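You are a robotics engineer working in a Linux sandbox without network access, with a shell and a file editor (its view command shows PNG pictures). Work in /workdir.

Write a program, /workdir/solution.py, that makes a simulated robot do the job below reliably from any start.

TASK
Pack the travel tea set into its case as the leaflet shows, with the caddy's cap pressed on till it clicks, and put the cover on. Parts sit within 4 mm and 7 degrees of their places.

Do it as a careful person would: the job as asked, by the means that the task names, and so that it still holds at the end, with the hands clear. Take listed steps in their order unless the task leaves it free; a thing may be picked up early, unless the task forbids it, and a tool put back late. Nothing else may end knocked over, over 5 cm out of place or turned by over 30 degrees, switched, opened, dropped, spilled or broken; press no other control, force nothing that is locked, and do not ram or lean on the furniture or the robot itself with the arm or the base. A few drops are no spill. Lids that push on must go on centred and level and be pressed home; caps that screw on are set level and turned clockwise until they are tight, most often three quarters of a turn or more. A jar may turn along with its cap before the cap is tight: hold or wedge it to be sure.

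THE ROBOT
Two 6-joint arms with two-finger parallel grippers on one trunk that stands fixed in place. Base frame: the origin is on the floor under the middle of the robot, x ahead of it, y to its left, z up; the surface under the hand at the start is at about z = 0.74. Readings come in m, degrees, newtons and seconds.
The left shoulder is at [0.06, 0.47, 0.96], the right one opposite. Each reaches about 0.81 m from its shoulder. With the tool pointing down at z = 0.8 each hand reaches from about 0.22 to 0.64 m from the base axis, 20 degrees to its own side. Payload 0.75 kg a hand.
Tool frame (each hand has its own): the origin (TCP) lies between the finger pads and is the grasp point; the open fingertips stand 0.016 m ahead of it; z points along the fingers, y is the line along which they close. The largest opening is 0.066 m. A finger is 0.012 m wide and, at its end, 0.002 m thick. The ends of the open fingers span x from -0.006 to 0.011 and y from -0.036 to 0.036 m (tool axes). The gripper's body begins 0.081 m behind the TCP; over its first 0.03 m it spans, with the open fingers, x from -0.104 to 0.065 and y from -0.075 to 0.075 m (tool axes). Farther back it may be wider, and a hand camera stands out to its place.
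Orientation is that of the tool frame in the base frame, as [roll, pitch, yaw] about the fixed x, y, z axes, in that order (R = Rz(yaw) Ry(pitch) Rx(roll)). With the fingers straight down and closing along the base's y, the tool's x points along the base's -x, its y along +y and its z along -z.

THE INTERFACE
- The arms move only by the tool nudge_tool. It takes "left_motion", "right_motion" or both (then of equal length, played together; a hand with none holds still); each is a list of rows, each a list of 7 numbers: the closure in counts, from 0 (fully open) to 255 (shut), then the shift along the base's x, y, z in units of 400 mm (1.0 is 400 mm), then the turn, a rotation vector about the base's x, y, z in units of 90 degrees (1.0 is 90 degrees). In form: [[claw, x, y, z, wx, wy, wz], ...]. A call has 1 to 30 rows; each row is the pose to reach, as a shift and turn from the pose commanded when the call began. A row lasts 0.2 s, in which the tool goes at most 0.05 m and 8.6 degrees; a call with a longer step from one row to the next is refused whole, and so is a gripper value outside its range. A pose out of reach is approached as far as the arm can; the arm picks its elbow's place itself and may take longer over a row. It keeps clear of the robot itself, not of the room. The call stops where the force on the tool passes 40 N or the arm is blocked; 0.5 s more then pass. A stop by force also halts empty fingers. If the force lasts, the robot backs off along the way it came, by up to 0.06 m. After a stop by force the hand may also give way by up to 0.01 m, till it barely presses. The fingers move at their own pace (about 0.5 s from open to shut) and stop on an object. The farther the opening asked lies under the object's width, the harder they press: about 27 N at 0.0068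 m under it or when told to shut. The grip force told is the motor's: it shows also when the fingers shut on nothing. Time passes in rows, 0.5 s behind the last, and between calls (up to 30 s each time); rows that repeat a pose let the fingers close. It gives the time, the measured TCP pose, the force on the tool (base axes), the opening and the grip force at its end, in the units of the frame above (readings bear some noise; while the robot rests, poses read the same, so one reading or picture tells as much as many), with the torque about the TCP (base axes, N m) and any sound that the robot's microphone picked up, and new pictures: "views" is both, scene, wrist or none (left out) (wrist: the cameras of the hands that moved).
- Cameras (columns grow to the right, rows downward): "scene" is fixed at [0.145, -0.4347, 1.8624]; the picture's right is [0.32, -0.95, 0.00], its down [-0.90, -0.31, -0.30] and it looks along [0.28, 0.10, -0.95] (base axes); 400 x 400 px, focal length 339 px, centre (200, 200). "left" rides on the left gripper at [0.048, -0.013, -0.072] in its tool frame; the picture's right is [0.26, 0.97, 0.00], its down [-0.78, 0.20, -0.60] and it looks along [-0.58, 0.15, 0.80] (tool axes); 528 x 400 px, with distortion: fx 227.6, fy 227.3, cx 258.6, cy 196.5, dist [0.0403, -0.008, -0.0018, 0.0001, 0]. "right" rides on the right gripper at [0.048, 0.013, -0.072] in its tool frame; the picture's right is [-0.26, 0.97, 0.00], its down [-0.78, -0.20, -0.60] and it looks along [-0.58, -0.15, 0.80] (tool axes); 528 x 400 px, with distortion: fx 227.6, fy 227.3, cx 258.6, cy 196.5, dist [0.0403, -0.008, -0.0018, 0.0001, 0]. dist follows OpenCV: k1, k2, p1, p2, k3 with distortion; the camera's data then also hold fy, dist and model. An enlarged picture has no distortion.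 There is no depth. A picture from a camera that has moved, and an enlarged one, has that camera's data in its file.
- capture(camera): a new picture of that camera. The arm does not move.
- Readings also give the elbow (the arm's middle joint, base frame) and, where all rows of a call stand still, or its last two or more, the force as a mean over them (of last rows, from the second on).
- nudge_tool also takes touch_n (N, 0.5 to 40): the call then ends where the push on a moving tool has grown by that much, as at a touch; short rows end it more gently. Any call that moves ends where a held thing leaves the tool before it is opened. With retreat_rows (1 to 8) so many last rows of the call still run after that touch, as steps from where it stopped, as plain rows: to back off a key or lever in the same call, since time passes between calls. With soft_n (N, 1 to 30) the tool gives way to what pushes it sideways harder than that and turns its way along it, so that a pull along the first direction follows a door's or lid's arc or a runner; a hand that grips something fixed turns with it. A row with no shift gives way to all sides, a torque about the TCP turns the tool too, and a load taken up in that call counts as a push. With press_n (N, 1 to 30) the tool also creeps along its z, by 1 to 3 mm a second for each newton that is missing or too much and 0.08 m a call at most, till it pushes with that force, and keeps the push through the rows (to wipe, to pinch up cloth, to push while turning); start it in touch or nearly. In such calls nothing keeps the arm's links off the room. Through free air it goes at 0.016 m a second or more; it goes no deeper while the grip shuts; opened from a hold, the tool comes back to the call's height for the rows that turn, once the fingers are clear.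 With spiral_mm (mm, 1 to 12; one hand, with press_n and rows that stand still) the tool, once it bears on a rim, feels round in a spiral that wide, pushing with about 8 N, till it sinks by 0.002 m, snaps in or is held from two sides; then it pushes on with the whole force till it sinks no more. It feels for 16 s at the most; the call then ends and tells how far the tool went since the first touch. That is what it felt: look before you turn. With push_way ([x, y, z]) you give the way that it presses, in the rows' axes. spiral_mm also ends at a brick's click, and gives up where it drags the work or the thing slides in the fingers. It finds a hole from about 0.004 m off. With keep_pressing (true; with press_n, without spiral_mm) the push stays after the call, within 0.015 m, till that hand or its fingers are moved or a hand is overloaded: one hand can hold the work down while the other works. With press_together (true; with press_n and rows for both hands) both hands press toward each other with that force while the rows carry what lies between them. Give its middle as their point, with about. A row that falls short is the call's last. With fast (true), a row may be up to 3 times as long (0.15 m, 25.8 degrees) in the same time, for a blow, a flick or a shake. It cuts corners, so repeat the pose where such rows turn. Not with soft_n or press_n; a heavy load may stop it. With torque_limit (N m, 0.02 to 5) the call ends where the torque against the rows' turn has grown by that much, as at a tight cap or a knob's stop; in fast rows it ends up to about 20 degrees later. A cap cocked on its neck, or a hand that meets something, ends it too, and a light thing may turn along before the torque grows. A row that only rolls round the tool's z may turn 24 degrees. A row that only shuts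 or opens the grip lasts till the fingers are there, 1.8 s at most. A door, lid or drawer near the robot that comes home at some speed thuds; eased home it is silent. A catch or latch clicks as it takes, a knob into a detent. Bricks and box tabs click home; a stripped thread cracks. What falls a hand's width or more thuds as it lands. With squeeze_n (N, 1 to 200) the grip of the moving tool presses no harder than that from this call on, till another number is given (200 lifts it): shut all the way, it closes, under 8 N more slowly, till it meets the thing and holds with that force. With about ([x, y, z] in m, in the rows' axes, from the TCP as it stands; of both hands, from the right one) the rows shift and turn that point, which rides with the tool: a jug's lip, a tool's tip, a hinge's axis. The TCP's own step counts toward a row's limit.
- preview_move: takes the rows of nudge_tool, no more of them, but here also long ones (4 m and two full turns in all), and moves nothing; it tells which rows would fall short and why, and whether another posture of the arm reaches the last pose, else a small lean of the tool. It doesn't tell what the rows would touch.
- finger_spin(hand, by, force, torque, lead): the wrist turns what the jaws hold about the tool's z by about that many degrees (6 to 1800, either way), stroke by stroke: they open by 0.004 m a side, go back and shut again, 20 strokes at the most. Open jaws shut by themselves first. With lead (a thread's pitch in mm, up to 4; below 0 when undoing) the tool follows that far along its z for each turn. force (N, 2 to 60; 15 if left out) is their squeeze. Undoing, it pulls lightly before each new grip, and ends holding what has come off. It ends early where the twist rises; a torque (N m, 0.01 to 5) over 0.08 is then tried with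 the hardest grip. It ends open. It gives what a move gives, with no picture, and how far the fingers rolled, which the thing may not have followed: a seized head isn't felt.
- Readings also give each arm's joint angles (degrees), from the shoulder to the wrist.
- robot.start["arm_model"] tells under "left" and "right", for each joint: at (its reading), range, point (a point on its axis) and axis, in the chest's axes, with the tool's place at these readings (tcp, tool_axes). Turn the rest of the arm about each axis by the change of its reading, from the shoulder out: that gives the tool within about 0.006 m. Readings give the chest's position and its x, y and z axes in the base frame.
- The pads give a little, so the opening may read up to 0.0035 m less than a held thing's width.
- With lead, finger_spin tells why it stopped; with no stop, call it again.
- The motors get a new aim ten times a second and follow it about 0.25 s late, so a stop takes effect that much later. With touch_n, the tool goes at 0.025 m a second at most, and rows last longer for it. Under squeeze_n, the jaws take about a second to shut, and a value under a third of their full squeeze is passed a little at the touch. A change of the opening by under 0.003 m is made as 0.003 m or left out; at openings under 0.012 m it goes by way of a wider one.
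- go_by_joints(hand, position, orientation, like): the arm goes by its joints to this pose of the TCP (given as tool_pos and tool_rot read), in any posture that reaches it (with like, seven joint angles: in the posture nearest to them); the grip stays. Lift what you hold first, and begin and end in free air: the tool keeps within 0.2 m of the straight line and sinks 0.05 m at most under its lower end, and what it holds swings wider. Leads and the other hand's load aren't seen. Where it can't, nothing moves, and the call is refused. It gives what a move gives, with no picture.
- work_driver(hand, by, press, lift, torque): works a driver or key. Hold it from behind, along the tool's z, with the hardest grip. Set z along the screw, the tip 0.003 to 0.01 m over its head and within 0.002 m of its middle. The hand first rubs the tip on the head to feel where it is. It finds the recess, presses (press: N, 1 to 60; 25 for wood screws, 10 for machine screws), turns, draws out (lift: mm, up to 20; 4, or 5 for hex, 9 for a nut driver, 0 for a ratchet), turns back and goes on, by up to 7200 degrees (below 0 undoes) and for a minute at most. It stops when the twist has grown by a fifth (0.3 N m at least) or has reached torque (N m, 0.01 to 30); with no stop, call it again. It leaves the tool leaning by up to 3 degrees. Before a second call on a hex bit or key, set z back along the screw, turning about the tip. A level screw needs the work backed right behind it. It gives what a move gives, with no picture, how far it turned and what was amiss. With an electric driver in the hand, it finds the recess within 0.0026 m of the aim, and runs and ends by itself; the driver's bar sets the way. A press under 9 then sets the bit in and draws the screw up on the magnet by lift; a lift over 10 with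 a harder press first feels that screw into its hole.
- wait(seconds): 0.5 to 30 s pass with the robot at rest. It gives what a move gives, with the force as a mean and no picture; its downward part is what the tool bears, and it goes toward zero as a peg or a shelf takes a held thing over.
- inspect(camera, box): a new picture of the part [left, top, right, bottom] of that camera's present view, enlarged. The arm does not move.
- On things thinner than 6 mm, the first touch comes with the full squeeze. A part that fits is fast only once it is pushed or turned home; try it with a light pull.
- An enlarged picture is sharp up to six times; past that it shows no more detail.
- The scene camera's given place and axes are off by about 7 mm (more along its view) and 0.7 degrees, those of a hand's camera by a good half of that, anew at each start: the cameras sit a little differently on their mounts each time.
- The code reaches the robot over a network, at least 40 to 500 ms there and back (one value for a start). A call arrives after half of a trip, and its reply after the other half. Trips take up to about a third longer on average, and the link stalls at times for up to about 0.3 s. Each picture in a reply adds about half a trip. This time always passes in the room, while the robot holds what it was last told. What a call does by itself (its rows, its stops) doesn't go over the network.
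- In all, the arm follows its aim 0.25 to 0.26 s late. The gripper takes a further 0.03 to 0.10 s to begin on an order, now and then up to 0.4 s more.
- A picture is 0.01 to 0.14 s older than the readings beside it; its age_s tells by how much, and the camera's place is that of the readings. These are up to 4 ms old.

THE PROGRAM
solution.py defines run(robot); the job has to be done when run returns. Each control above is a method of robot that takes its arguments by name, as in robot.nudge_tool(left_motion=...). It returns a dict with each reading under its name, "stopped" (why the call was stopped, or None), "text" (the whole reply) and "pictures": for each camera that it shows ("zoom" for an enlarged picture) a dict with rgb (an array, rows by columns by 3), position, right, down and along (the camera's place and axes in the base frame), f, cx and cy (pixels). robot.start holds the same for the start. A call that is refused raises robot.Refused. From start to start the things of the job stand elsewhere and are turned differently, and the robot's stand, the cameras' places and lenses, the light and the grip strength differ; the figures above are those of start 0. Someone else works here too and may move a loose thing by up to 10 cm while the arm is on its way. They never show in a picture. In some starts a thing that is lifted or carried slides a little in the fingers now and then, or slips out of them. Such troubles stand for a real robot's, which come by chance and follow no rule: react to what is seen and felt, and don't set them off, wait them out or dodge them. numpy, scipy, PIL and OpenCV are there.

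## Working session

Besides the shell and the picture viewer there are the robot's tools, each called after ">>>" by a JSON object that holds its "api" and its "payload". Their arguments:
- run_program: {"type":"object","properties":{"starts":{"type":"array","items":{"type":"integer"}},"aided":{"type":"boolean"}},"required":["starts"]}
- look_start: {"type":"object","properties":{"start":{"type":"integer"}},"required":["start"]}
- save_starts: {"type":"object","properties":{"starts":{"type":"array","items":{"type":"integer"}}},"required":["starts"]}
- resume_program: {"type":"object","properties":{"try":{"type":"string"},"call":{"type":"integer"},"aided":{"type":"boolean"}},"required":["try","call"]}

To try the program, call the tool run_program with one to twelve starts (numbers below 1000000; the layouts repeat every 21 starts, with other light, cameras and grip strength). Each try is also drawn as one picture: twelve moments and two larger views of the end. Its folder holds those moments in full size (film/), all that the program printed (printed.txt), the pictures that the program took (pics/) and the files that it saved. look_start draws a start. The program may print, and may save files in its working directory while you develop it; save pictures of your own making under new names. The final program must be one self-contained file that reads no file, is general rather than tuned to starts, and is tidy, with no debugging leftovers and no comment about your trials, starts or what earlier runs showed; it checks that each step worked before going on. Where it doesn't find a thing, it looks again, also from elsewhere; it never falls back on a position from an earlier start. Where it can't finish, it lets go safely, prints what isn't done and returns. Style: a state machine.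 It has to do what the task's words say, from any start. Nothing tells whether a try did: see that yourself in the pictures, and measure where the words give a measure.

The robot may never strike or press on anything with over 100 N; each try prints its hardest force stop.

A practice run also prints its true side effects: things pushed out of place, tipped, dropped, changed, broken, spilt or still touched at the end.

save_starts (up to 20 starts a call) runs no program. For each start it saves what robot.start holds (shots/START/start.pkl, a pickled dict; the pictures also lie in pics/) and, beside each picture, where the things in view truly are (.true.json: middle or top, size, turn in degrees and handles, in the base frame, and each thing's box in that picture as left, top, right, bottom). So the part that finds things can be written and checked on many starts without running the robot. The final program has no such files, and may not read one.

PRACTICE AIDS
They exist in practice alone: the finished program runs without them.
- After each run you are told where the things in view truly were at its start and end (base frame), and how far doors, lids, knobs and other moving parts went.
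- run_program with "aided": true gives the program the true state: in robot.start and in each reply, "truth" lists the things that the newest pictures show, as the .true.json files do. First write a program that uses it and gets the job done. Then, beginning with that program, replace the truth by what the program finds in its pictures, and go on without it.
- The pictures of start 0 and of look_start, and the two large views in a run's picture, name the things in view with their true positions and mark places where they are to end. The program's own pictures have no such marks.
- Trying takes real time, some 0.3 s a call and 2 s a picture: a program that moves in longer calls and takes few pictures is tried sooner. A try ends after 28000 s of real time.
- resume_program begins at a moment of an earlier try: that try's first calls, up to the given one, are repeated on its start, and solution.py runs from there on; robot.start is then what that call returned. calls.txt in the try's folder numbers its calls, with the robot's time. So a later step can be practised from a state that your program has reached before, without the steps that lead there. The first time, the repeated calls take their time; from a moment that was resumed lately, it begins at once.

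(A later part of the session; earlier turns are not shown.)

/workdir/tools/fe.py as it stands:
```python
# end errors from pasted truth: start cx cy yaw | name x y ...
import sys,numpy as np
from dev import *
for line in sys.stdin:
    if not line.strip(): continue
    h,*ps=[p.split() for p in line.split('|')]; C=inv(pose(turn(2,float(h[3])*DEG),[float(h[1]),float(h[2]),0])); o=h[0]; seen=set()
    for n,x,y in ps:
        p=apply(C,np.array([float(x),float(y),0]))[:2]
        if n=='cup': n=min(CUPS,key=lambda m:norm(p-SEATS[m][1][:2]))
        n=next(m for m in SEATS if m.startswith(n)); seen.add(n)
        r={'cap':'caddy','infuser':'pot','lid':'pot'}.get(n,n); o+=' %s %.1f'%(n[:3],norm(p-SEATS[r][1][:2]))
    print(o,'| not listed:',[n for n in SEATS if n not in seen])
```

>>> {"api": "run_program", "payload": {"starts": [345,346,347,348,349,350,351,352,353,354,355,360]}}

```text
start 345: the program ran to its end; ended at 1323 s after 614 calls; force stops 0; side effects: none; picture: runs/038_start345/film.png
truly, at the start (base frame, m): fitted tea case middle [0.475, -0.21, 0.753], turned 76.0 degrees; clay brewing pot middle [0.58, 0.17, 0.771], turned -90.0 degrees; sharing pitcher middle [0.678, 0.205, 0.77], turned -24.0 degrees; sealed travel caddy middle [0.601, 0.093, 0.779], turned -128.0 degrees; tasting cup middle [0.42, 0.078, 0.765], turned -90.0 degrees; tasting cup middle [0.392, 0.244, 0.765], turned -59.0 degrees; tasting cup middle [0.348, 0.117, 0.765], turned -92.0 degrees; tasting cup middle [0.573, 0.261, 0.765], turned 8.0 degrees; steel infuser middle [0.499, 0.1, 0.766], turned -15.0 degrees; clay pot lid middle [0.5, 0.262, 0.761], turned -90.0 degrees; bamboo tea scoop middle [0.31, 0.233, 0.755], turned 111.0 degrees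; bamboo case cover middle [0.483, -0.553, 0.8], turned 17.0 degrees; travel caddy cap middle [0.5, 0.17, 0.756], turned -90.0 degrees; tea ware board middle [0.46, 0.17, 0.744], turned -90.0 degrees; checked towel middle [0.394, 0.5, 0.762], its own corners [[0.302, 0.599, 0.771], [0.302, 0.393, 0.774], [0.489, 0.406, 0.746], [0.5, 0.617, 0.746]], 36% lying open; bamboo washing basket middle [0.5, 0.5, 0.777], turned -90.0 degrees
truly, at the end (base frame, m): fitted tea case middle [0.475, -0.21, 0.753], turned 76.0 degrees; clay brewing pot middle [0.409, -0.284, 0.773], turned -178.0 degrees; sharing pitcher middle [0.431, -0.193, 0.78], turned -57.0 degrees; sealed travel caddy middle [0.453, -0.109, 0.781], turned -118.0 degrees; tasting cup middle [0.473, -0.315, 0.767], turned -108.0 degrees; tasting cup middle [0.489, -0.25, 0.767], turned -122.0 degrees; tasting cup middle [0.507, -0.182, 0.767], turned -124.0 degrees; steel infuser middle [0.408, -0.284, 0.788], turned -118.0 degrees; clay pot lid middle [0.407, -0.283, 0.813], turned -164.0 degrees; bamboo tea scoop middle [0.546, -0.227, 0.768], turned 76.0 degrees; bamboo case cover middle [0.475, -0.211, 0.81], turned 76.0 degrees; travel caddy cap middle [0.453, -0.109, 0.81], turned -130.0 degrees; checked towel middle [0.394, 0.5, 0.762], its own corners [[0.302, 0.599, 0.771], [0.302, 0.393, 0.774], [0.489, 0.406, 0.746], [0.5, 0.617, 0.746]], 36% lying open; bamboo washing basket middle [0.5, 0.5, 0.777], turned -90.0 degrees
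The set is packed and covered.

start 346: the program ran to its end; ended at 1098 s after 618 calls; force stops 0; side effects: none; picture: runs/038_start346/film.png
truly, at the start (base frame, m): fitted tea case middle [0.514, -0.263, 0.753], turned -84.0 degrees; clay brewing pot middle [0.576, 0.065, 0.771], turned -90.0 degrees; sharing pitcher middle [0.637, 0.148, 0.774], turned -148.0 degrees; sealed travel caddy middle [0.523, -0.017, 0.779], turned -176.0 degrees; tasting cup middle [0.416, 0.011, 0.765], turned 163.0 degrees; tasting cup middle [0.417, 0.158, 0.765], turned -90.0 degrees; tasting cup middle [0.315, -0.072, 0.765], turned -145.0 degrees; tasting cup middle [0.39, 0.088, 0.765], turned -83.0 degrees; steel infuser middle [0.664, 0.066, 0.758], turned -171.0 degrees; clay pot lid middle [0.497, 0.158, 0.761], turned -90.0 degrees; bamboo tea scoop middle [0.337, 0.117, 0.755], turned -90.0 degrees; bamboo case cover middle [0.48, -0.651, 0.8], turned 170.0 degrees; travel caddy cap middle [0.496, 0.066, 0.756], turned -90.0 degrees; tea ware board middle [0.456, 0.066, 0.744], turned -90.0 degrees; travel tea set leaflet middle [0.805, -0.266, 0.873], turned -92.0 degrees; checked towel middle [0.394, 0.4, 0.762], its own corners [[0.302, 0.499, 0.771], [0.302, 0.293, 0.774], [0.489, 0.306, 0.746], [0.5, 0.517, 0.746]], 36% lying open
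truly, at the end (base frame, m): fitted tea case middle [0.514, -0.263, 0.753], turned -84.0 degrees; clay brewing pot middle [0.55, -0.169, 0.773], turned -148.0 degrees; sharing pitcher middle [0.56, -0.262, 0.78], turned -166.0 degrees; sealed travel caddy middle [0.571, -0.349, 0.781], turned 155.0 degrees; tasting cup middle [0.479, -0.164, 0.767], turned 134.0 degrees; tasting cup middle [0.487, -0.231, 0.767], turned -116.0 degrees; tasting cup middle [0.494, -0.3, 0.767], turned 174.0 degrees; tasting cup middle [0.501, -0.367, 0.767], turned -112.0 degrees; steel infuser middle [0.552, -0.169, 0.788], turned -71.0 degrees; clay pot lid middle [0.55, -0.169, 0.813], turned -155.0 degrees; bamboo tea scoop middle [0.442, -0.271, 0.768], turned 97.0 degrees; bamboo case cover middle [0.514, -0.263, 0.81], turned -83.0 degrees; travel caddy cap middle [0.571, -0.349, 0.81], turned -146.0 degrees; checked towel middle [0.394, 0.4, 0.762], its own corners [[0.302, 0.499, 0.771], [0.302, 0.293, 0.774], [0.489, 0.306, 0.746], [0.5, 0.517, 0.746]], 36% lying open
The cap has slid in the fingers.
The set is packed and covered.

start 347: the program ran to its end; ended at 1147 s after 617 calls; force stops 0; side effects: none; picture: runs/038_start347/film.png
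truly, at the start (base frame, m): fitted tea case middle [0.524, -0.156, 0.753], turned -88.0 degrees; clay brewing pot middle [0.675, 0.198, 0.763], turned -104.0 degrees; sharing pitcher middle [0.638, 0.277, 0.774], turned -85.0 degrees; sealed travel caddy middle [0.58, 0.078, 0.779], turned -90.0 degrees; tasting cup middle [0.411, 0.087, 0.765], turned -85.0 degrees; tasting cup middle [0.42, 0.262, 0.765], turned -90.0 degrees; tasting cup middle [0.307, 0.012, 0.76], turned -14.0 degrees; tasting cup middle [0.42, 0.17, 0.765], turned -90.0 degrees; steel infuser middle [0.49, 0.071, 0.766], turned 167.0 degrees; clay pot lid middle [0.5, 0.262, 0.761], turned -90.0 degrees; bamboo tea scoop middle [0.303, 0.237, 0.755], turned -46.0 degrees; bamboo case cover middle [0.483, -0.489, 0.8], turned -98.0 degrees; travel caddy cap middle [0.5, 0.17, 0.756], turned -90.0 degrees; tea ware board middle [0.46, 0.17, 0.744], turned -90.0 degrees
truly, at the end (base frame, m): fitted tea case middle [0.524, -0.156, 0.753], turned -88.0 degrees; clay brewing pot middle [0.568, -0.065, 0.773], turned -138.0 degrees; sharing pitcher middle [0.571, -0.159, 0.78], turned -147.0 degrees; sealed travel caddy middle [0.575, -0.246, 0.781], turned -147.0 degrees; tasting cup middle [0.496, -0.055, 0.767], turned -105.0 degrees; tasting cup middle [0.5, -0.122, 0.767], turned -133.0 degrees; tasting cup middle [0.501, -0.192, 0.767], turned -86.0 degrees; tasting cup middle [0.502, -0.259, 0.767], turned -137.0 degrees; steel infuser middle [0.567, -0.066, 0.788], turned 148.0 degrees; clay pot lid middle [0.568, -0.066, 0.813], turned -154.0 degrees; bamboo tea scoop middle [0.452, -0.159, 0.768], turned -88.0 degrees; bamboo case cover middle [0.524, -0.157, 0.81], turned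 -88.0 degrees; travel caddy cap middle [0.575, -0.246, 0.81], turned -162.0 degrees; checked towel middle [0.394, 0.5, 0.762], its own corners [[0.302, 0.599, 0.771], [0.302, 0.393, 0.774], [0.489, 0.406, 0.746], [0.5, 0.617, 0.746]], 36% lying open; bamboo washing basket middle [0.5, 0.5, 0.777], turned -90.0 degrees
The set is packed and covered.

start 348: the program ran to its end; ended at 1186 s after 621 calls; force stops 0; side effects: none; picture: runs/038_start348/film.png
truly, at the start (base frame, m): fitted tea case middle [0.502, -0.188, 0.753], turned -80.0 degrees; clay brewing pot middle [0.677, 0.17, 0.763], turned -9.0 degrees; sharing pitcher middle [0.567, 0.306, 0.778], turned 4.0 degrees; sealed travel caddy middle [0.67, 0.294, 0.771], turned 111.0 degrees; tasting cup middle [0.388, 0.087, 0.765], turned 179.0 degrees; tasting cup middle [0.482, 0.251, 0.765], turned -7.0 degrees; tasting cup middle [0.274, 0.043, 0.76], turned 64.0 degrees; tasting cup middle [0.393, 0.17, 0.765], turned 177.0 degrees; steel infuser middle [0.501, 0.079, 0.766], turned -89.0 degrees; clay pot lid middle [0.573, 0.229, 0.761], turned 91.0 degrees; bamboo tea scoop middle [0.341, 0.177, 0.755], turned -86.0 degrees; bamboo case cover middle [0.435, -0.522, 0.8], turned -151.0 degrees; travel caddy cap middle [0.519, 0.152, 0.756], turned -126.0 degrees; tea ware board middle [0.46, 0.17, 0.744], turned -89.0 degrees; checked towel middle [0.394, 0.5, 0.762], its own corners [[0.302, 0.599, 0.771], [0.302, 0.393, 0.774], [0.489, 0.406, 0.746], [0.5, 0.617, 0.746]], 36% lying open; bamboo washing basket middle [0.5, 0.5, 0.777], turned -90.0 degrees
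truly, at the end (base frame, m): fitted tea case middle [0.502, -0.188, 0.753], turned -80.0 degrees; clay brewing pot middle [0.535, -0.093, 0.773], turned -73.0 degrees; sharing pitcher middle [0.551, -0.185, 0.78], turned 4.0 degrees; sealed travel caddy middle [0.564, -0.27, 0.781], turned -38.0 degrees; tasting cup middle [0.462, -0.091, 0.767], turned 163.0 degrees; tasting cup middle [0.473, -0.16, 0.767], turned -78.0 degrees; tasting cup middle [0.485, -0.225, 0.767], turned -27.0 degrees; tasting cup middle [0.495, -0.293, 0.767], turned 147.0 degrees; steel infuser middle [0.534, -0.095, 0.788], turned -113.0 degrees; clay pot lid middle [0.534, -0.094, 0.813], turned 38.0 degrees; bamboo tea scoop middle [0.434, -0.2, 0.768], turned -80.0 degrees; bamboo case cover middle [0.502, -0.189, 0.81], turned -80.0 degrees; travel caddy cap middle [0.564, -0.27, 0.81], turned -170.0 degrees; checked towel middle [0.394, 0.5, 0.762], its own corners [[0.302, 0.599, 0.771], [0.302, 0.393, 0.774], [0.489, 0.406, 0.746], [0.5, 0.617, 0.746]], 36% lying open; bamboo washing basket middle [0.5, 0.5, 0.777], turned -90.0 degrees
The scoop has slid in the fingers.
The set is packed and covered.

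start 349: the program ran to its end; ended at 1447 s after 675 calls; force stops 0; side effects: none; picture: runs/038_start349/film.png
truly, at the start (base frame, m): fitted tea case middle [0.407, -0.239, 0.753], turned -178.0 degrees; clay brewing pot middle [0.673, 0.257, 0.763], turned 155.0 degrees; sharing pitcher middle [0.596, 0.166, 0.778], turned -80.0 degrees; sealed travel caddy middle [0.539, 0.098, 0.779], turned 0.0 degrees; tasting cup middle [0.283, 0.181, 0.761], turned 93.0 degrees; tasting cup middle [0.405, 0.224, 0.765], turned 121.0 degrees; tasting cup middle [0.453, 0.068, 0.765], turned -125.0 degrees; tasting cup middle [0.397, 0.148, 0.765], turned 26.0 degrees; steel infuser middle [0.671, 0.124, 0.758], turned -94.0 degrees; clay pot lid middle [0.5, 0.262, 0.761], turned -90.0 degrees; bamboo tea scoop middle [0.34, 0.22, 0.755], turned -90.0 degrees; bamboo case cover middle [0.454, -0.545, 0.8], turned 140.0 degrees; travel caddy cap middle [0.498, 0.191, 0.756], turned 1.0 degrees; tea ware board middle [0.46, 0.17, 0.744], turned -90.0 degrees
truly, at the end (base frame, m): fitted tea case middle [0.407, -0.239, 0.753], turned -178.0 degrees; clay brewing pot middle [0.496, -0.284, 0.773], turned 79.0 degrees; sharing pitcher middle [0.406, -0.286, 0.78], turned -141.0 degrees; tasting cup middle [0.507, -0.212, 0.767], turned 52.0 degrees; tasting cup middle [0.441, -0.215, 0.767], turned 84.0 degrees; tasting cup middle [0.373, -0.215, 0.767], turned -97.0 degrees; steel infuser middle [0.497, -0.284, 0.788], turned -151.0 degrees; clay pot lid middle [0.498, -0.283, 0.813], turned -168.0 degrees; bamboo tea scoop middle [0.405, -0.167, 0.768], turned 2.0 degrees; bamboo case cover middle [0.407, -0.239, 0.81], turned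 -178.0 degrees; checked towel middle [0.394, 0.5, 0.762], its own corners [[0.302, 0.599, 0.771], [0.302, 0.393, 0.774], [0.489, 0.406, 0.746], [0.5, 0.617, 0.746]], 36% lying open; bamboo washing basket middle [0.5, 0.5, 0.777], turned -90.0 degrees
The set is packed and covered.

start 350: the program ran to its end; ended at 1087 s after 611 calls; force stops 0; side effects: none; picture: runs/038_start350/film.png
truly, at the start (base frame, m): fitted tea case middle [0.462, -0.147, 0.753], turned -167.0 degrees; clay brewing pot middle [0.625, 0.172, 0.769], turned 120.0 degrees; sharing pitcher middle [0.597, 0.264, 0.778], turned -53.0 degrees; sealed travel caddy middle [0.579, 0.069, 0.779], turned -87.0 degrees; tasting cup middle [0.419, 0.062, 0.765], turned -87.0 degrees; tasting cup middle [0.411, 0.245, 0.765], turned -87.0 degrees; tasting cup middle [0.274, 0.046, 0.76], turned -88.0 degrees; tasting cup middle [0.425, 0.169, 0.765], turned -5.0 degrees; steel infuser middle [0.499, 0.065, 0.766], turned -87.0 degrees; clay pot lid middle [0.491, 0.249, 0.761], turned -87.0 degrees; bamboo tea scoop middle [0.333, 0.2, 0.755], turned -87.0 degrees; bamboo case cover middle [0.523, -0.518, 0.8], turned -162.0 degrees; travel caddy cap middle [0.495, 0.157, 0.756], turned -87.0 degrees; tea ware board middle [0.455, 0.155, 0.744], turned -87.0 degrees; checked towel middle [0.394, 0.5, 0.762], its own corners [[0.302, 0.599, 0.771], [0.302, 0.393, 0.774], [0.489, 0.406, 0.746], [0.5, 0.617, 0.746]], 36% lying open; bamboo washing basket middle [0.5, 0.5, 0.777], turned -90.0 degrees
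truly, at the end (base frame, m): fitted tea case middle [0.462, -0.147, 0.753], turned -167.0 degrees; clay brewing pot middle [0.558, -0.172, 0.773], turned 35.0 degrees; sharing pitcher middle [0.468, -0.192, 0.78], turned -108.0 degrees; tasting cup middle [0.557, -0.101, 0.767], turned -113.0 degrees; tasting cup middle [0.491, -0.116, 0.767], turned -116.0 degrees; tasting cup middle [0.424, -0.13, 0.767], turned -2.0 degrees; steel infuser middle [0.558, -0.171, 0.788], turned -101.0 degrees; clay pot lid middle [0.557, -0.171, 0.813], turned -165.0 degrees; bamboo tea scoop middle [0.446, -0.077, 0.768], turned -167.0 degrees; bamboo case cover middle [0.463, -0.146, 0.81], turned -167.0 degrees; checked towel middle [0.394, 0.5, 0.762], its own corners [[0.302, 0.599, 0.771], [0.302, 0.393, 0.774], [0.489, 0.406, 0.746], [0.5, 0.617, 0.746]], 36% lying open; bamboo washing basket middle [0.5, 0.5, 0.777], turned -90.0 degrees
The set is packed and covered.

start 351: the program ran to its end; ended at 1198 s after 611 calls; force stops 0; side effects: none; picture: runs/038_start351/film.png
truly, at the start (base frame, m): fitted tea case middle [0.491, -0.148, 0.753], turned -85.0 degrees; clay brewing pot middle [0.677, 0.278, 0.763], turned -23.0 degrees; sharing pitcher middle [0.58, 0.262, 0.778], turned -90.0 degrees; sealed travel caddy middle [0.654, 0.199, 0.771], turned 0.0 degrees; tasting cup middle [0.42, 0.078, 0.765], turned -90.0 degrees; tasting cup middle [0.389, 0.245, 0.765], turned -173.0 degrees; tasting cup middle [0.347, 0.06, 0.765], turned 132.0 degrees; tasting cup middle [0.465, 0.175, 0.765], turned 50.0 degrees; steel infuser middle [0.5, 0.078, 0.766], turned -90.0 degrees; clay pot lid middle [0.5, 0.262, 0.761], turned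 -90.0 degrees; bamboo tea scoop middle [0.308, 0.245, 0.755], turned 108.0 degrees; bamboo case cover middle [0.498, -0.524, 0.8], turned -95.0 degrees; travel caddy cap middle [0.574, 0.141, 0.756], turned -177.0 degrees; tea ware board middle [0.46, 0.17, 0.744], turned -90.0 degrees
truly, at the end (base frame, m): fitted tea case middle [0.491, -0.148, 0.753], turned -85.0 degrees; clay brewing pot middle [0.531, -0.056, 0.773], turned -90.0 degrees; sharing pitcher middle [0.54, -0.147, 0.78], turned -150.0 degrees; sealed travel caddy middle [0.546, -0.235, 0.781], turned -44.0 degrees; tasting cup middle [0.458, -0.049, 0.767], turned -88.0 degrees; tasting cup middle [0.464, -0.115, 0.767], turned 145.0 degrees; tasting cup middle [0.47, -0.183, 0.767], turned 117.0 degrees; steel infuser middle [0.531, -0.055, 0.788], turned -105.0 degrees; clay pot lid middle [0.531, -0.054, 0.813], turned -152.0 degrees; bamboo case cover middle [0.492, -0.147, 0.81], turned 95.0 degrees; travel caddy cap middle [0.546, -0.235, 0.81], turned 106.0 degrees; checked towel middle [0.394, 0.5, 0.762], its own corners [[0.302, 0.599, 0.771], [0.302, 0.393, 0.774], [0.489, 0.406, 0.746], [0.5, 0.617, 0.746]], 36% lying open; bamboo washing basket middle [0.5, 0.5, 0.777], turned -90.0 degrees
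The lid has slid in the fingers.
The set is packed and covered.

start 352: the program ran to its end; ended at 965 s after 551 calls; force stops 0; side effects: none; picture: runs/038_start352/film.png
truly, at the start (base frame, m): fitted tea case middle [0.479, -0.276, 0.753], turned -99.0 degrees; clay brewing pot middle [0.659, 0.071, 0.763], turned -121.0 degrees; sharing pitcher middle [0.609, 0.176, 0.778], turned 135.0 degrees; sealed travel caddy middle [0.58, -0.022, 0.779], turned -90.0 degrees; tasting cup middle [0.409, -0.05, 0.765], turned -49.0 degrees; tasting cup middle [0.42, 0.162, 0.765], turned -90.0 degrees; tasting cup middle [0.322, -0.066, 0.765], turned -151.0 degrees; tasting cup middle [0.393, 0.089, 0.765], turned -130.0 degrees; steel infuser middle [0.5, -0.022, 0.766], turned -90.0 degrees; clay pot lid middle [0.5, 0.162, 0.761], turned -90.0 degrees; bamboo tea scoop middle [0.282, 0.071, 0.749], turned 83.0 degrees; bamboo case cover middle [0.515, -0.625, 0.8], turned -165.0 degrees; travel caddy cap middle [0.5, 0.07, 0.756], turned -90.0 degrees; tea ware board middle [0.46, 0.07, 0.744], turned -90.0 degrees; checked towel middle [0.394, 0.4, 0.762], its own corners [[0.302, 0.499, 0.771], [0.302, 0.293, 0.774], [0.489, 0.306, 0.746], [0.5, 0.517, 0.746]], 36% lying open
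truly, at the end (base frame, m): fitted tea case middle [0.479, -0.276, 0.753], turned -99.0 degrees; clay brewing pot middle [0.541, -0.195, 0.773], turned 179.0 degrees; sharing pitcher middle [0.526, -0.288, 0.78], turned 113.0 degrees; sealed travel caddy middle [0.512, -0.374, 0.781], turned -40.0 degrees; tasting cup middle [0.472, -0.172, 0.767], turned -70.0 degrees; tasting cup middle [0.461, -0.239, 0.767], turned -127.0 degrees; tasting cup middle [0.451, -0.306, 0.767], turned 169.0 degrees; steel infuser middle [0.54, -0.196, 0.788], turned -112.0 degrees; clay pot lid middle [0.541, -0.196, 0.813], turned -150.0 degrees; bamboo tea scoop middle [0.411, -0.265, 0.768], turned 81.0 degrees; bamboo case cover middle [0.48, -0.276, 0.81], turned -99.0 degrees; travel caddy cap middle [0.512, -0.374, 0.81], turned -154.0 degrees
The set is packed and covered.

start 353: the program ran to its end; ended at 1262 s after 648 calls; force stops 0; side effects: none; picture: runs/038_start353/film.png
truly, at the start (base frame, m): fitted tea case middle [0.518, -0.242, 0.753], turned -97.0 degrees; clay brewing pot middle [0.551, 0.294, 0.771], turned -180.0 degrees; sharing pitcher middle [0.641, 0.295, 0.774], turned 148.0 degrees; sealed travel caddy middle [0.678, 0.164, 0.771], turned -124.0 degrees; tasting cup middle [0.327, 0.131, 0.765], turned 159.0 degrees; tasting cup middle [0.393, 0.247, 0.765], turned -98.0 degrees; tasting cup middle [0.349, 0.009, 0.757], turned 10.0 degrees; tasting cup middle [0.569, 0.163, 0.765], turned 46.0 degrees; steel infuser middle [0.5, 0.078, 0.766], turned -90.0 degrees; clay pot lid middle [0.476, 0.251, 0.761], turned -171.0 degrees; bamboo tea scoop middle [0.317, 0.236, 0.755], turned -78.0 degrees; bamboo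 case cover middle [0.491, -0.534, 0.8], turned -7.0 degrees; travel caddy cap middle [0.447, 0.158, 0.756], turned 171.0 degrees; tea ware board middle [0.46, 0.17, 0.744], turned -90.0 degrees; checked towel middle [0.394, 0.5, 0.762], its own corners [[0.302, 0.599, 0.771], [0.302, 0.393, 0.774], [0.489, 0.406, 0.746], [0.5, 0.617, 0.746]], 36% lying open
truly, at the end (base frame, m): fitted tea case middle [0.518, -0.242, 0.753], turned -97.0 degrees; sharing pitcher middle [0.565, -0.252, 0.78], turned 57.0 degrees; sealed travel caddy middle [0.554, -0.339, 0.781], turned -146.0 degrees; tasting cup middle [0.508, -0.139, 0.767], turned 117.0 degrees; tasting cup middle [0.499, -0.206, 0.767], turned -145.0 degrees; tasting cup middle [0.49, -0.272, 0.767], turned -25.0 degrees; tasting cup middle [0.482, -0.34, 0.767], turned -20.0 degrees; clay pot lid middle [0.577, -0.16, 0.813], turned 133.0 degrees; bamboo tea scoop middle [0.449, -0.232, 0.768], turned 83.0 degrees; bamboo case cover middle [0.518, -0.242, 0.81], turned 83.0 degrees; travel caddy cap middle [0.554, -0.339, 0.81], turned 71.0 degrees; checked towel middle [0.394, 0.5, 0.762], its own corners [[0.302, 0.599, 0.771], [0.302, 0.393, 0.774], [0.489, 0.406, 0.746], [0.5, 0.617, 0.746]], 36% lying open; bamboo washing basket middle [0.5, 0.5, 0.777], turned -90.0 degrees
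The set is packed and covered.

start 354: the program ran to its end; ended at 1051 s after 585 calls; force stops 0; side effects: none; picture: runs/038_start354/film.png
truly, at the start (base frame, m): fitted tea case middle [0.49, -0.145, 0.753], turned -90.0 degrees; clay brewing pot middle [0.58, 0.17, 0.771], turned -90.0 degrees; sharing pitcher middle [0.635, 0.265, 0.775], turned -158.0 degrees; sealed travel caddy middle [0.672, 0.162, 0.771], turned 58.0 degrees; tasting cup middle [0.324, -0.004, 0.757], turned 51.0 degrees; tasting cup middle [0.42, 0.262, 0.765], turned -90.0 degrees; tasting cup middle [0.387, 0.076, 0.765], turned 16.0 degrees; tasting cup middle [0.397, 0.174, 0.765], turned 107.0 degrees; steel infuser middle [0.492, 0.092, 0.766], turned 120.0 degrees; clay pot lid middle [0.497, 0.245, 0.761], turned 28.0 degrees; bamboo tea scoop middle [0.303, 0.199, 0.755], turned 42.0 degrees; bamboo case cover middle [0.456, -0.489, 0.8], turned -47.0 degrees; travel caddy cap middle [0.5, 0.17, 0.756], turned -90.0 degrees; tea ware board middle [0.46, 0.17, 0.744], turned -90.0 degrees; checked towel middle [0.394, 0.5, 0.762], its own corners [[0.302, 0.599, 0.771], [0.302, 0.393, 0.774], [0.489, 0.406, 0.746], [0.5, 0.617, 0.746]], 36% lying open; bamboo washing basket middle [0.5, 0.5, 0.777], turned -90.0 degrees
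truly, at the end (base frame, m): fitted tea case middle [0.49, -0.145, 0.753], turned -90.0 degrees; clay brewing pot middle [0.539, -0.057, 0.773], turned -35.0 degrees; sharing pitcher middle [0.538, -0.15, 0.78], turned 154.0 degrees; sealed travel caddy middle [0.538, -0.237, 0.781], turned -17.0 degrees; tasting cup middle [0.467, -0.043, 0.767], turned 37.0 degrees; tasting cup middle [0.467, -0.11, 0.767], turned -137.0 degrees; tasting cup middle [0.467, -0.178, 0.767], turned -7.0 degrees; tasting cup middle [0.467, -0.247, 0.767], turned 59.0 degrees; steel infuser middle [0.54, -0.055, 0.788], turned 86.0 degrees; clay pot lid middle [0.539, -0.055, 0.813], turned -37.0 degrees; bamboo tea scoop middle [0.42, -0.144, 0.768], turned -90.0 degrees; bamboo case cover middle [0.491, -0.144, 0.81], turned 90.0 degrees; travel caddy cap middle [0.538, -0.237, 0.81], turned -134.0 degrees; checked towel middle [0.394, 0.5, 0.762], its own corners [[0.302, 0.599, 0.771], [0.302, 0.393, 0.774], [0.489, 0.406, 0.746], [0.5, 0.617, 0.746]], 36% lying open; bamboo washing basket middle [0.5, 0.5, 0.777], turned -90.0 degrees
The set is packed and covered.

start 355: the program ran to its end; ended at 1213 s after 625 calls; force stops 0; side effects: none; picture: runs/038_start355/film.png
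truly, at the start (base frame, m): fitted tea case middle [0.473, -0.21, 0.753], turned -85.0 degrees; clay brewing pot middle [0.67, 0.235, 0.763], turned 29.0 degrees; sharing pitcher middle [0.583, 0.3, 0.778], turned 4.0 degrees; sealed travel caddy middle [0.675, 0.13, 0.771], turned 142.0 degrees; tasting cup middle [0.386, 0.091, 0.765], turned -125.0 degrees; tasting cup middle [0.42, 0.262, 0.765], turned -90.0 degrees; tasting cup middle [0.328, 0.01, 0.757], turned 70.0 degrees; tasting cup middle [0.427, 0.181, 0.765], turned 57.0 degrees; steel infuser middle [0.5, 0.078, 0.766], turned -90.0 degrees; clay pot lid middle [0.5, 0.262, 0.761], turned -90.0 degrees; bamboo tea scoop middle [0.289, 0.191, 0.752], turned -103.0 degrees; bamboo case cover middle [0.527, -0.551, 0.8], turned 16.0 degrees; travel caddy cap middle [0.506, 0.152, 0.756], turned 131.0 degrees; tea ware board middle [0.46, 0.17, 0.744], turned -90.0 degrees; checked towel middle [0.394, 0.5, 0.762], its own corners [[0.302, 0.599, 0.771], [0.302, 0.393, 0.774], [0.489, 0.406, 0.746], [0.5, 0.617, 0.746]], 36% lying open; bamboo washing basket middle [0.5, 0.5, 0.777], turned -90.0 degrees
truly, at the end (base frame, m): fitted tea case middle [0.473, -0.21, 0.753], turned -85.0 degrees; sharing pitcher middle [0.52, -0.21, 0.78], turned -26.0 degrees; sealed travel caddy middle [0.529, -0.297, 0.781], turned 125.0 degrees; tasting cup middle [0.441, -0.11, 0.767], turned -142.0 degrees; tasting cup middle [0.445, -0.178, 0.767], turned -127.0 degrees; tasting cup middle [0.452, -0.246, 0.767], turned 40.0 degrees; tasting cup middle [0.459, -0.314, 0.767], turned 11.0 degrees; clay pot lid middle [0.509, -0.119, 0.813], turned -130.0 degrees; bamboo tea scoop middle [0.403, -0.217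, 0.768], turned 96.0 degrees; bamboo case cover middle [0.473, -0.21, 0.81], turned 96.0 degrees; travel caddy cap middle [0.529, -0.297, 0.81], turned 88.0 degrees; checked towel middle [0.394, 0.5, 0.762], its own corners [[0.302, 0.599, 0.771], [0.302, 0.393, 0.774], [0.489, 0.406, 0.746], [0.5, 0.617, 0.746]], 36% lying open; bamboo washing basket middle [0.5, 0.5, 0.777], turned -90.0 degrees
The lid has slid in the fingers.
The set is packed and covered.

start 360: the program ran to its end; ended at 1269 s after 709 calls; force stops 0; side effects: none; picture: runs/038_start360/film.png
truly, at the start (base frame, m): fitted tea case middle [0.567, -0.213, 0.753], turned -89.0 degrees; clay brewing pot middle [0.64, 0.062, 0.771], turned -141.0 degrees; sharing pitcher middle [0.63, 0.212, 0.778], turned -90.0 degrees; sealed travel caddy middle [0.724, 0.216, 0.771], turned -85.0 degrees; tasting cup middle [0.47, 0.028, 0.765], turned -90.0 degrees; tasting cup middle [0.47, 0.212, 0.765], turned -90.0 degrees; tasting cup middle [0.388, -0.034, 0.761], turned -163.0 degrees; tasting cup middle [0.48, 0.11, 0.765], turned -72.0 degrees; steel infuser middle [0.55, 0.028, 0.766], turned -90.0 degrees; clay pot lid middle [0.55, 0.212, 0.761], turned -90.0 degrees; bamboo tea scoop middle [0.412, 0.133, 0.755], turned -91.0 degrees; bamboo case cover middle [0.492, -0.561, 0.8], turned 129.0 degrees; travel caddy cap middle [0.55, 0.12, 0.756], turned -90.0 degrees; tea ware board middle [0.51, 0.12, 0.744], turned -90.0 degrees; checked towel middle [0.444, 0.45, 0.762], its own corners [[0.352, 0.549, 0.771], [0.352, 0.343, 0.774], [0.539, 0.356, 0.746], [0.55, 0.567, 0.746]], 36% lying open
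truly, at the end (base frame, m): fitted tea case middle [0.567, -0.213, 0.753], turned -89.0 degrees; clay brewing pot middle [0.613, -0.124, 0.773], turned 154.0 degrees; sharing pitcher middle [0.615, -0.216, 0.78], turned -125.0 degrees; sealed travel caddy middle [0.616, -0.304, 0.781], turned -91.0 degrees; tasting cup middle [0.54, -0.112, 0.767], turned -110.0 degrees; tasting cup middle [0.543, -0.18, 0.767], turned -70.0 degrees; tasting cup middle [0.544, -0.247, 0.767], turned 93.0 degrees; steel infuser middle [0.614, -0.125, 0.788], turned -109.0 degrees; clay pot lid middle [0.613, -0.126, 0.813], turned -144.0 degrees; bamboo tea scoop middle [0.497, -0.214, 0.768], turned 91.0 degrees; bamboo case cover middle [0.568, -0.214, 0.81], turned -89.0 degrees; travel caddy cap middle [0.616, -0.304, 0.81], turned -104.0 degrees; checked towel middle [0.444, 0.45, 0.762], its own corners [[0.352, 0.549, 0.771], [0.352, 0.343, 0.774], [0.539, 0.356, 0.746], [0.55, 0.567, 0.746]], 36% lying open
The cap has slid in the fingers.
The set is packed and covered.
```

```bash
cd /workdir/tools; python fe.py <<'E'
345 475 -210 76|pot 409 -284|pit 431 -193|cad 453 -109|cup 473 -315|cup 489 -250|cup 507 -182|inf 408 -284|lid 407 -283|scoop 546 -227|cover 475 -211|cap 453 -109
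346 514 -263 -84|pot 550 -169|pit 560 -262|cad 571 -349|cup 479 -164|cup 487 -231|cup 494 -300|cup 501 -367|inf 552 -169|lid 550 -169|scoop 442 -271|cover 514 -263|cap 571 -349
347 524 -156 -88|pot 568 -65|pit 571 -159|cad 575 -246|cup 496 -55|cup 500 -122|cup 501 -192|cup 502 -259|inf 567 -66|lid 568 -66|scoop 452 -159|cover 524 -157|cap 575 -246
348 502 -188 -80|pot 535 -93|pit 551 -185|cad 564 -270|cup 462 -91|cup 473 -160|cup 485 -225|cup 495 -293|inf 534 -95|lid 534 -94|scoop 434 -200|cover 502 -189|cap 564 -270
349 407 -239 -178|pot 496 -284|pit 406 -286|cup 507 -212|cup 441 -215|cup 373 -215|inf 497 -284|lid 498 -283|scoop 405 -167|cover 407 -239
350 462 -147 -167|pot 558 -172|pit 468 -192|cup 557 -101|cup 491 -116|cup 424 -130|inf 558 -171|lid 557 -171|scoop 446 -77|cover 463 -146
351 491 -148 -85|pot 531 -56|pit 540 -147|cad 546 -235|cup 458 -49|cup 464 -115|cup 470 -183|inf 531 -55|lid 531 -54|cover 492 -147|cap 546 -235
352 479 -276 -99|pot 541 -195|pit 526 -288|cad 512 -374|cup 472 -172|cup 461 -239|cup 451 -306|inf 540 -196|lid 541 -196|scoop 411 -265|cover 480 -276|cap 512 -374
353 518 -242 -97|pit 565 -252|cad 554 -339|cup 508 -139|cup 499 -206|cup 490 -272|cup 482 -340|lid 577 -160|scoop 449 -232|cover 518 -242|cap 554 -339
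354 490 -145 -90|pot 539 -57|pit 538 -150|cad 538 -237|cup 467 -43|cup 467 -110|cup 467 -178|cup 467 -247|inf 540 -55|lid 539 -55|scoop 420 -144|cover 491 -144|cap 538 -237
355 473 -210 -85|pit 520 -210|cad 529 -297|cup 441 -110|cup 445 -178|cup 452 -246|cup 459 -314|lid 509 -119|scoop 403 -217|cover 473 -210|cap 529 -297
360 567 -213 -89|pot 613 -124|pit 615 -216|cad 616 -304|cup 540 -112|cup 543 -180|cup 544 -247|inf 614 -125|lid 613 -126|scoop 497 -214|cover 568 -214|cap 616 -304
E
cat px.py; cat pv.py
```

```text
345 pot 0.9 pit 0.9 cad 1.4 gre 0.5 blu 1.5 whi 1.0 inf 0.1 lid 1.5 sco 1.7 cov 1.0 cap 1.4 | not listed: ['black cup']
346 pot 2.2 pit 1.7 cad 0.9 gre 0.7 blu 0.7 whi 0.7 bla 0.1 inf 1.6 lid 2.2 sco 1.0 cov 0.0 cap 0.9 | not listed: []
347 pot 1.4 pit 0.4 cad 0.9 gre 0.7 blu 1.3 whi 1.3 bla 1.8 inf 1.0 lid 0.4 sco 0.7 cov 1.0 cap 0.9 | not listed: []
348 pot 2.0 pit 1.9 cad 0.5 gre 1.3 blu 1.4 whi 0.8 bla 1.3 inf 2.1 lid 1.3 sco 2.4 cov 1.0 cap 0.5 | not listed: []
349 pot 1.2 pit 2.4 gre 1.2 blu 1.3 whi 1.6 inf 1.2 lid 1.4 sco 0.7 cov 0.0 | not listed: ['black cup', 'caddy', 'cap']
350 pot 1.0 pit 1.9 gre 1.0 blu 1.2 whi 1.5 inf 2.0 lid 2.4 sco 0.3 cov 1.4 | not listed: ['black cup', 'caddy', 'cap']
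351 pot 0.9 pit 2.6 cad 0.6 gre 0.7 blu 1.2 whi 1.0 inf 1.5 lid 2.4 cov 1.4 cap 0.6 | not listed: ['scoop', 'black cup']
352 pot 2.3 pit 1.4 cad 1.0 gre 0.7 blu 0.4 whi 0.8 inf 0.9 lid 1.9 sco 2.6 cov 1.0 cap 1.0 | not listed: ['black cup']
353 pit 1.2 cad 0.6 gre 1.6 blu 0.8 whi 0.9 bla 0.3 lid 1.7 sco 2.4 cov 0.0 cap 0.6 | not listed: ['pot', 'infuser']
354 pot 2.0 pit 1.0 cad 1.0 gre 0.8 blu 1.3 whi 1.3 bla 0.8 inf 3.6 lid 2.8 sco 1.8 cov 1.4 cap 1.0 | not listed: []
355 pit 0.9 cad 1.3 gre 0.8 blu 1.3 whi 0.3 bla 0.9 lid 3.2 sco 1.4 cov 0.0 cap 1.3 | not listed: ['pot', 'infuser']
360 pot 0.6 pit 1.5 cad 0.4 gre 1.5 blu 0.7 whi 0.5 inf 1.7 lid 1.9 sco 1.5 cov 1.4 cap 0.4 | not listed: ['black cup']
# px.py RUN "start cx cy yaw [x y z of a point in the case]"...: the last open-handed picture that shows that point near its middle
import sys,glob,os,json; from dev import *
ims=[]
for a in sys.argv[2:]:
    s,*v=a.split(); v=list(map(float,v)); T=pose(turn(2,v[2]*DEG),[v[0]*MM,v[1]*MM,.74]); P=apply(T,np.array(v[3:6] or [97,5,50])*MM)
    fs=sorted(glob.glob(f'/workdir/runs/{sys.argv[1]}_start{s}/pics/*t.png'),key=lambda f:int(os.path.basename(f).split('_')[0])); ok=[]
    for f in fs[:-8]:
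        j=json.load(open(f[:-4]+'.json')); c=np.array([j['right'],j['down'],j['along']])@(P-j['position']); uv=c[:2]/c[2]*j['f']+[j['cx'],j['cy']]
        if 0<c[2]<.22 and abs(uv[0]-264)<170 and 25<uv[1]<170: ok.append(f)
    for f in ok[-1:]:
        im=np.uint8(255*(cv2.imread(f)[...,::-1]/255.)**.7); cv2.putText(im,s+' '+os.path.basename(f)[:-4],(4,16),0,.5,(255,255,0),1); ims.append(im)
save('../out/m1.png',mont(ims,3))
# pv.py RUN starts...: the last picture of the open case (taken before the cover is fetched)
import sys,glob,os; from dev import *
ims=[]
for s in sys.argv[2:]:
    fs=sorted(glob.glob(f'/workdir/runs/{sys.argv[1]}_start{s}/pics/*.png'),key=lambda f:int(os.path.basename(f).split('_')[0]))
    im=cv2.imread(fs[-9])[...,::-1].copy(); im=np.uint8(255*(im/255.)**.7); cv2.putText(im,s+' '+os.path.basename(fs[-9])[:-4],(4,16),0,.5,(255,255,0),1); ims.append(im)
save('../out/m1.png',mont(ims,3))
```

```bash
cd /workdir/tools && python px.py 038 "345 475 -210 76" "349 407 -239 -178" "350 462 -147 -167" "351 491 -148 -85" "352 479 -276 -99" "360 567 -213 -89" "353 518 -242 -97 -88 47 50" "355 473 -210 -85 -88 47 50" "351 491 -148 -85 0 -72 30"
```

```text
(no output)
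```

View /workdir/out/m1.png

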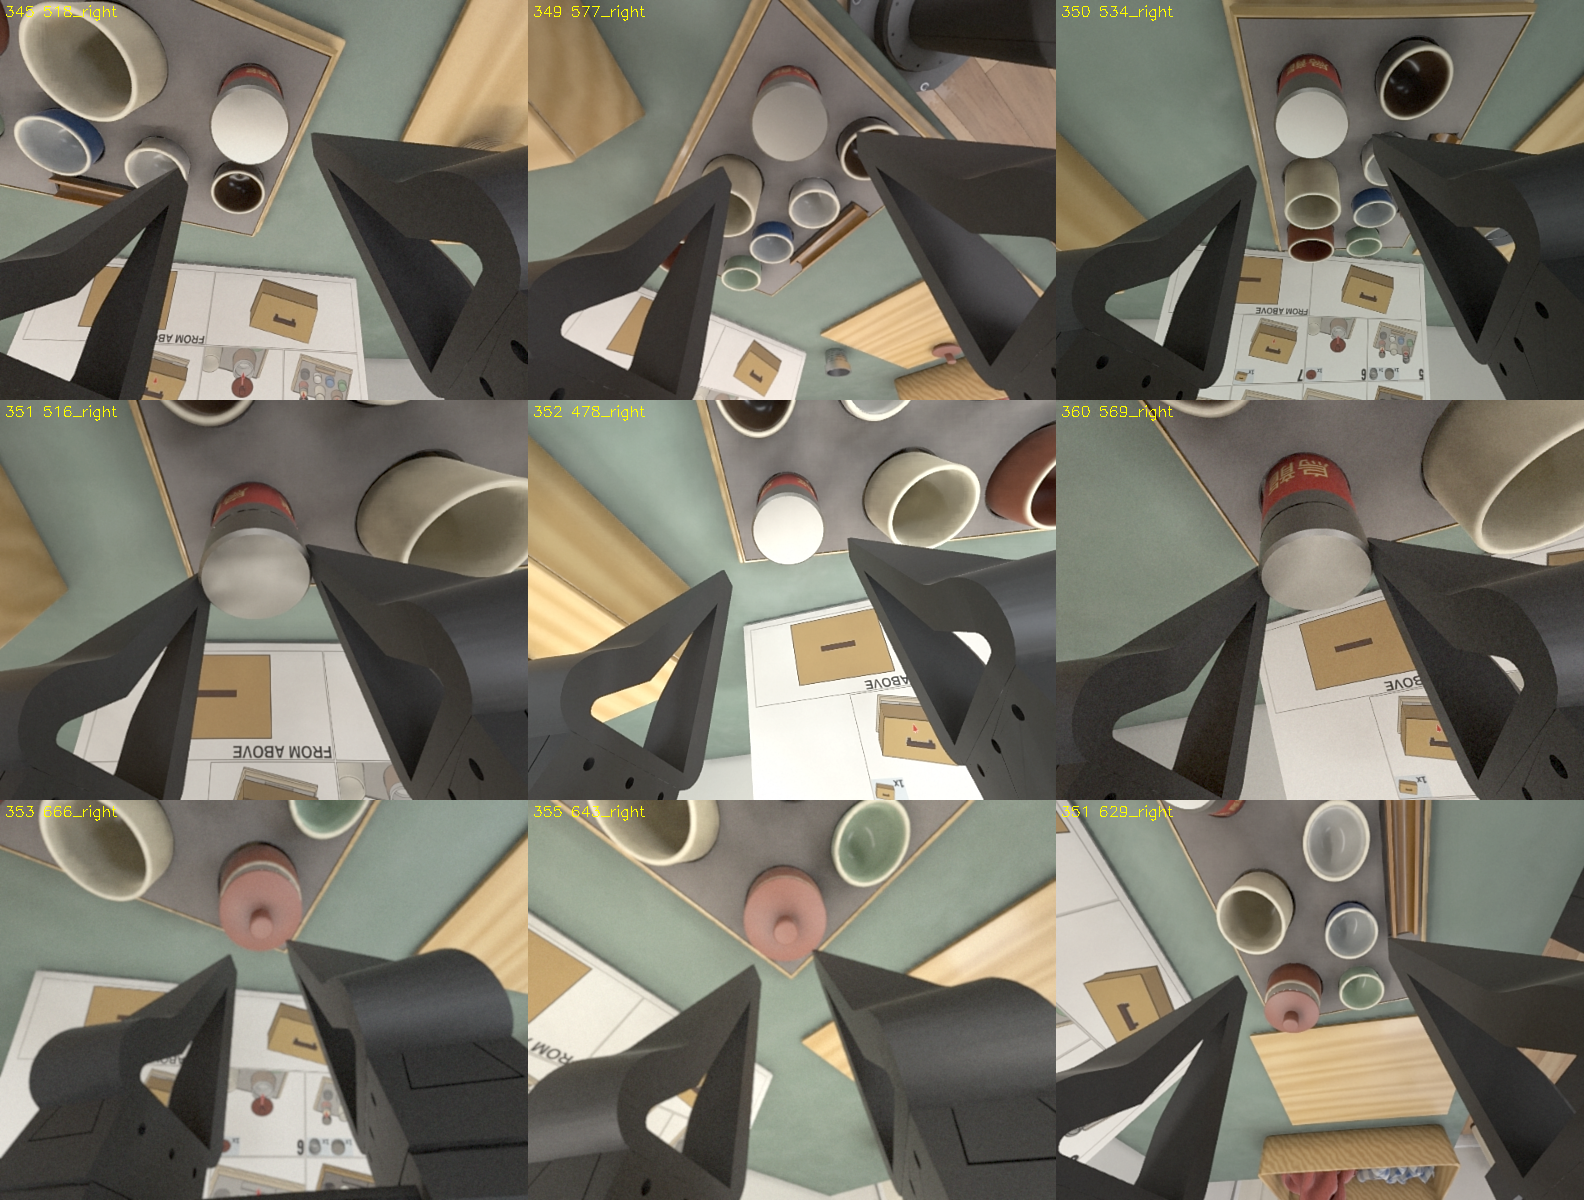

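```bash
cd /workdir/tools && python px.py 038 "351 491 -148 -85 102 -24 40" "360 567 -213 -89 102 -24 40" "352 479 -276 -99 102 -24 40"
```

```text
(no output)
```

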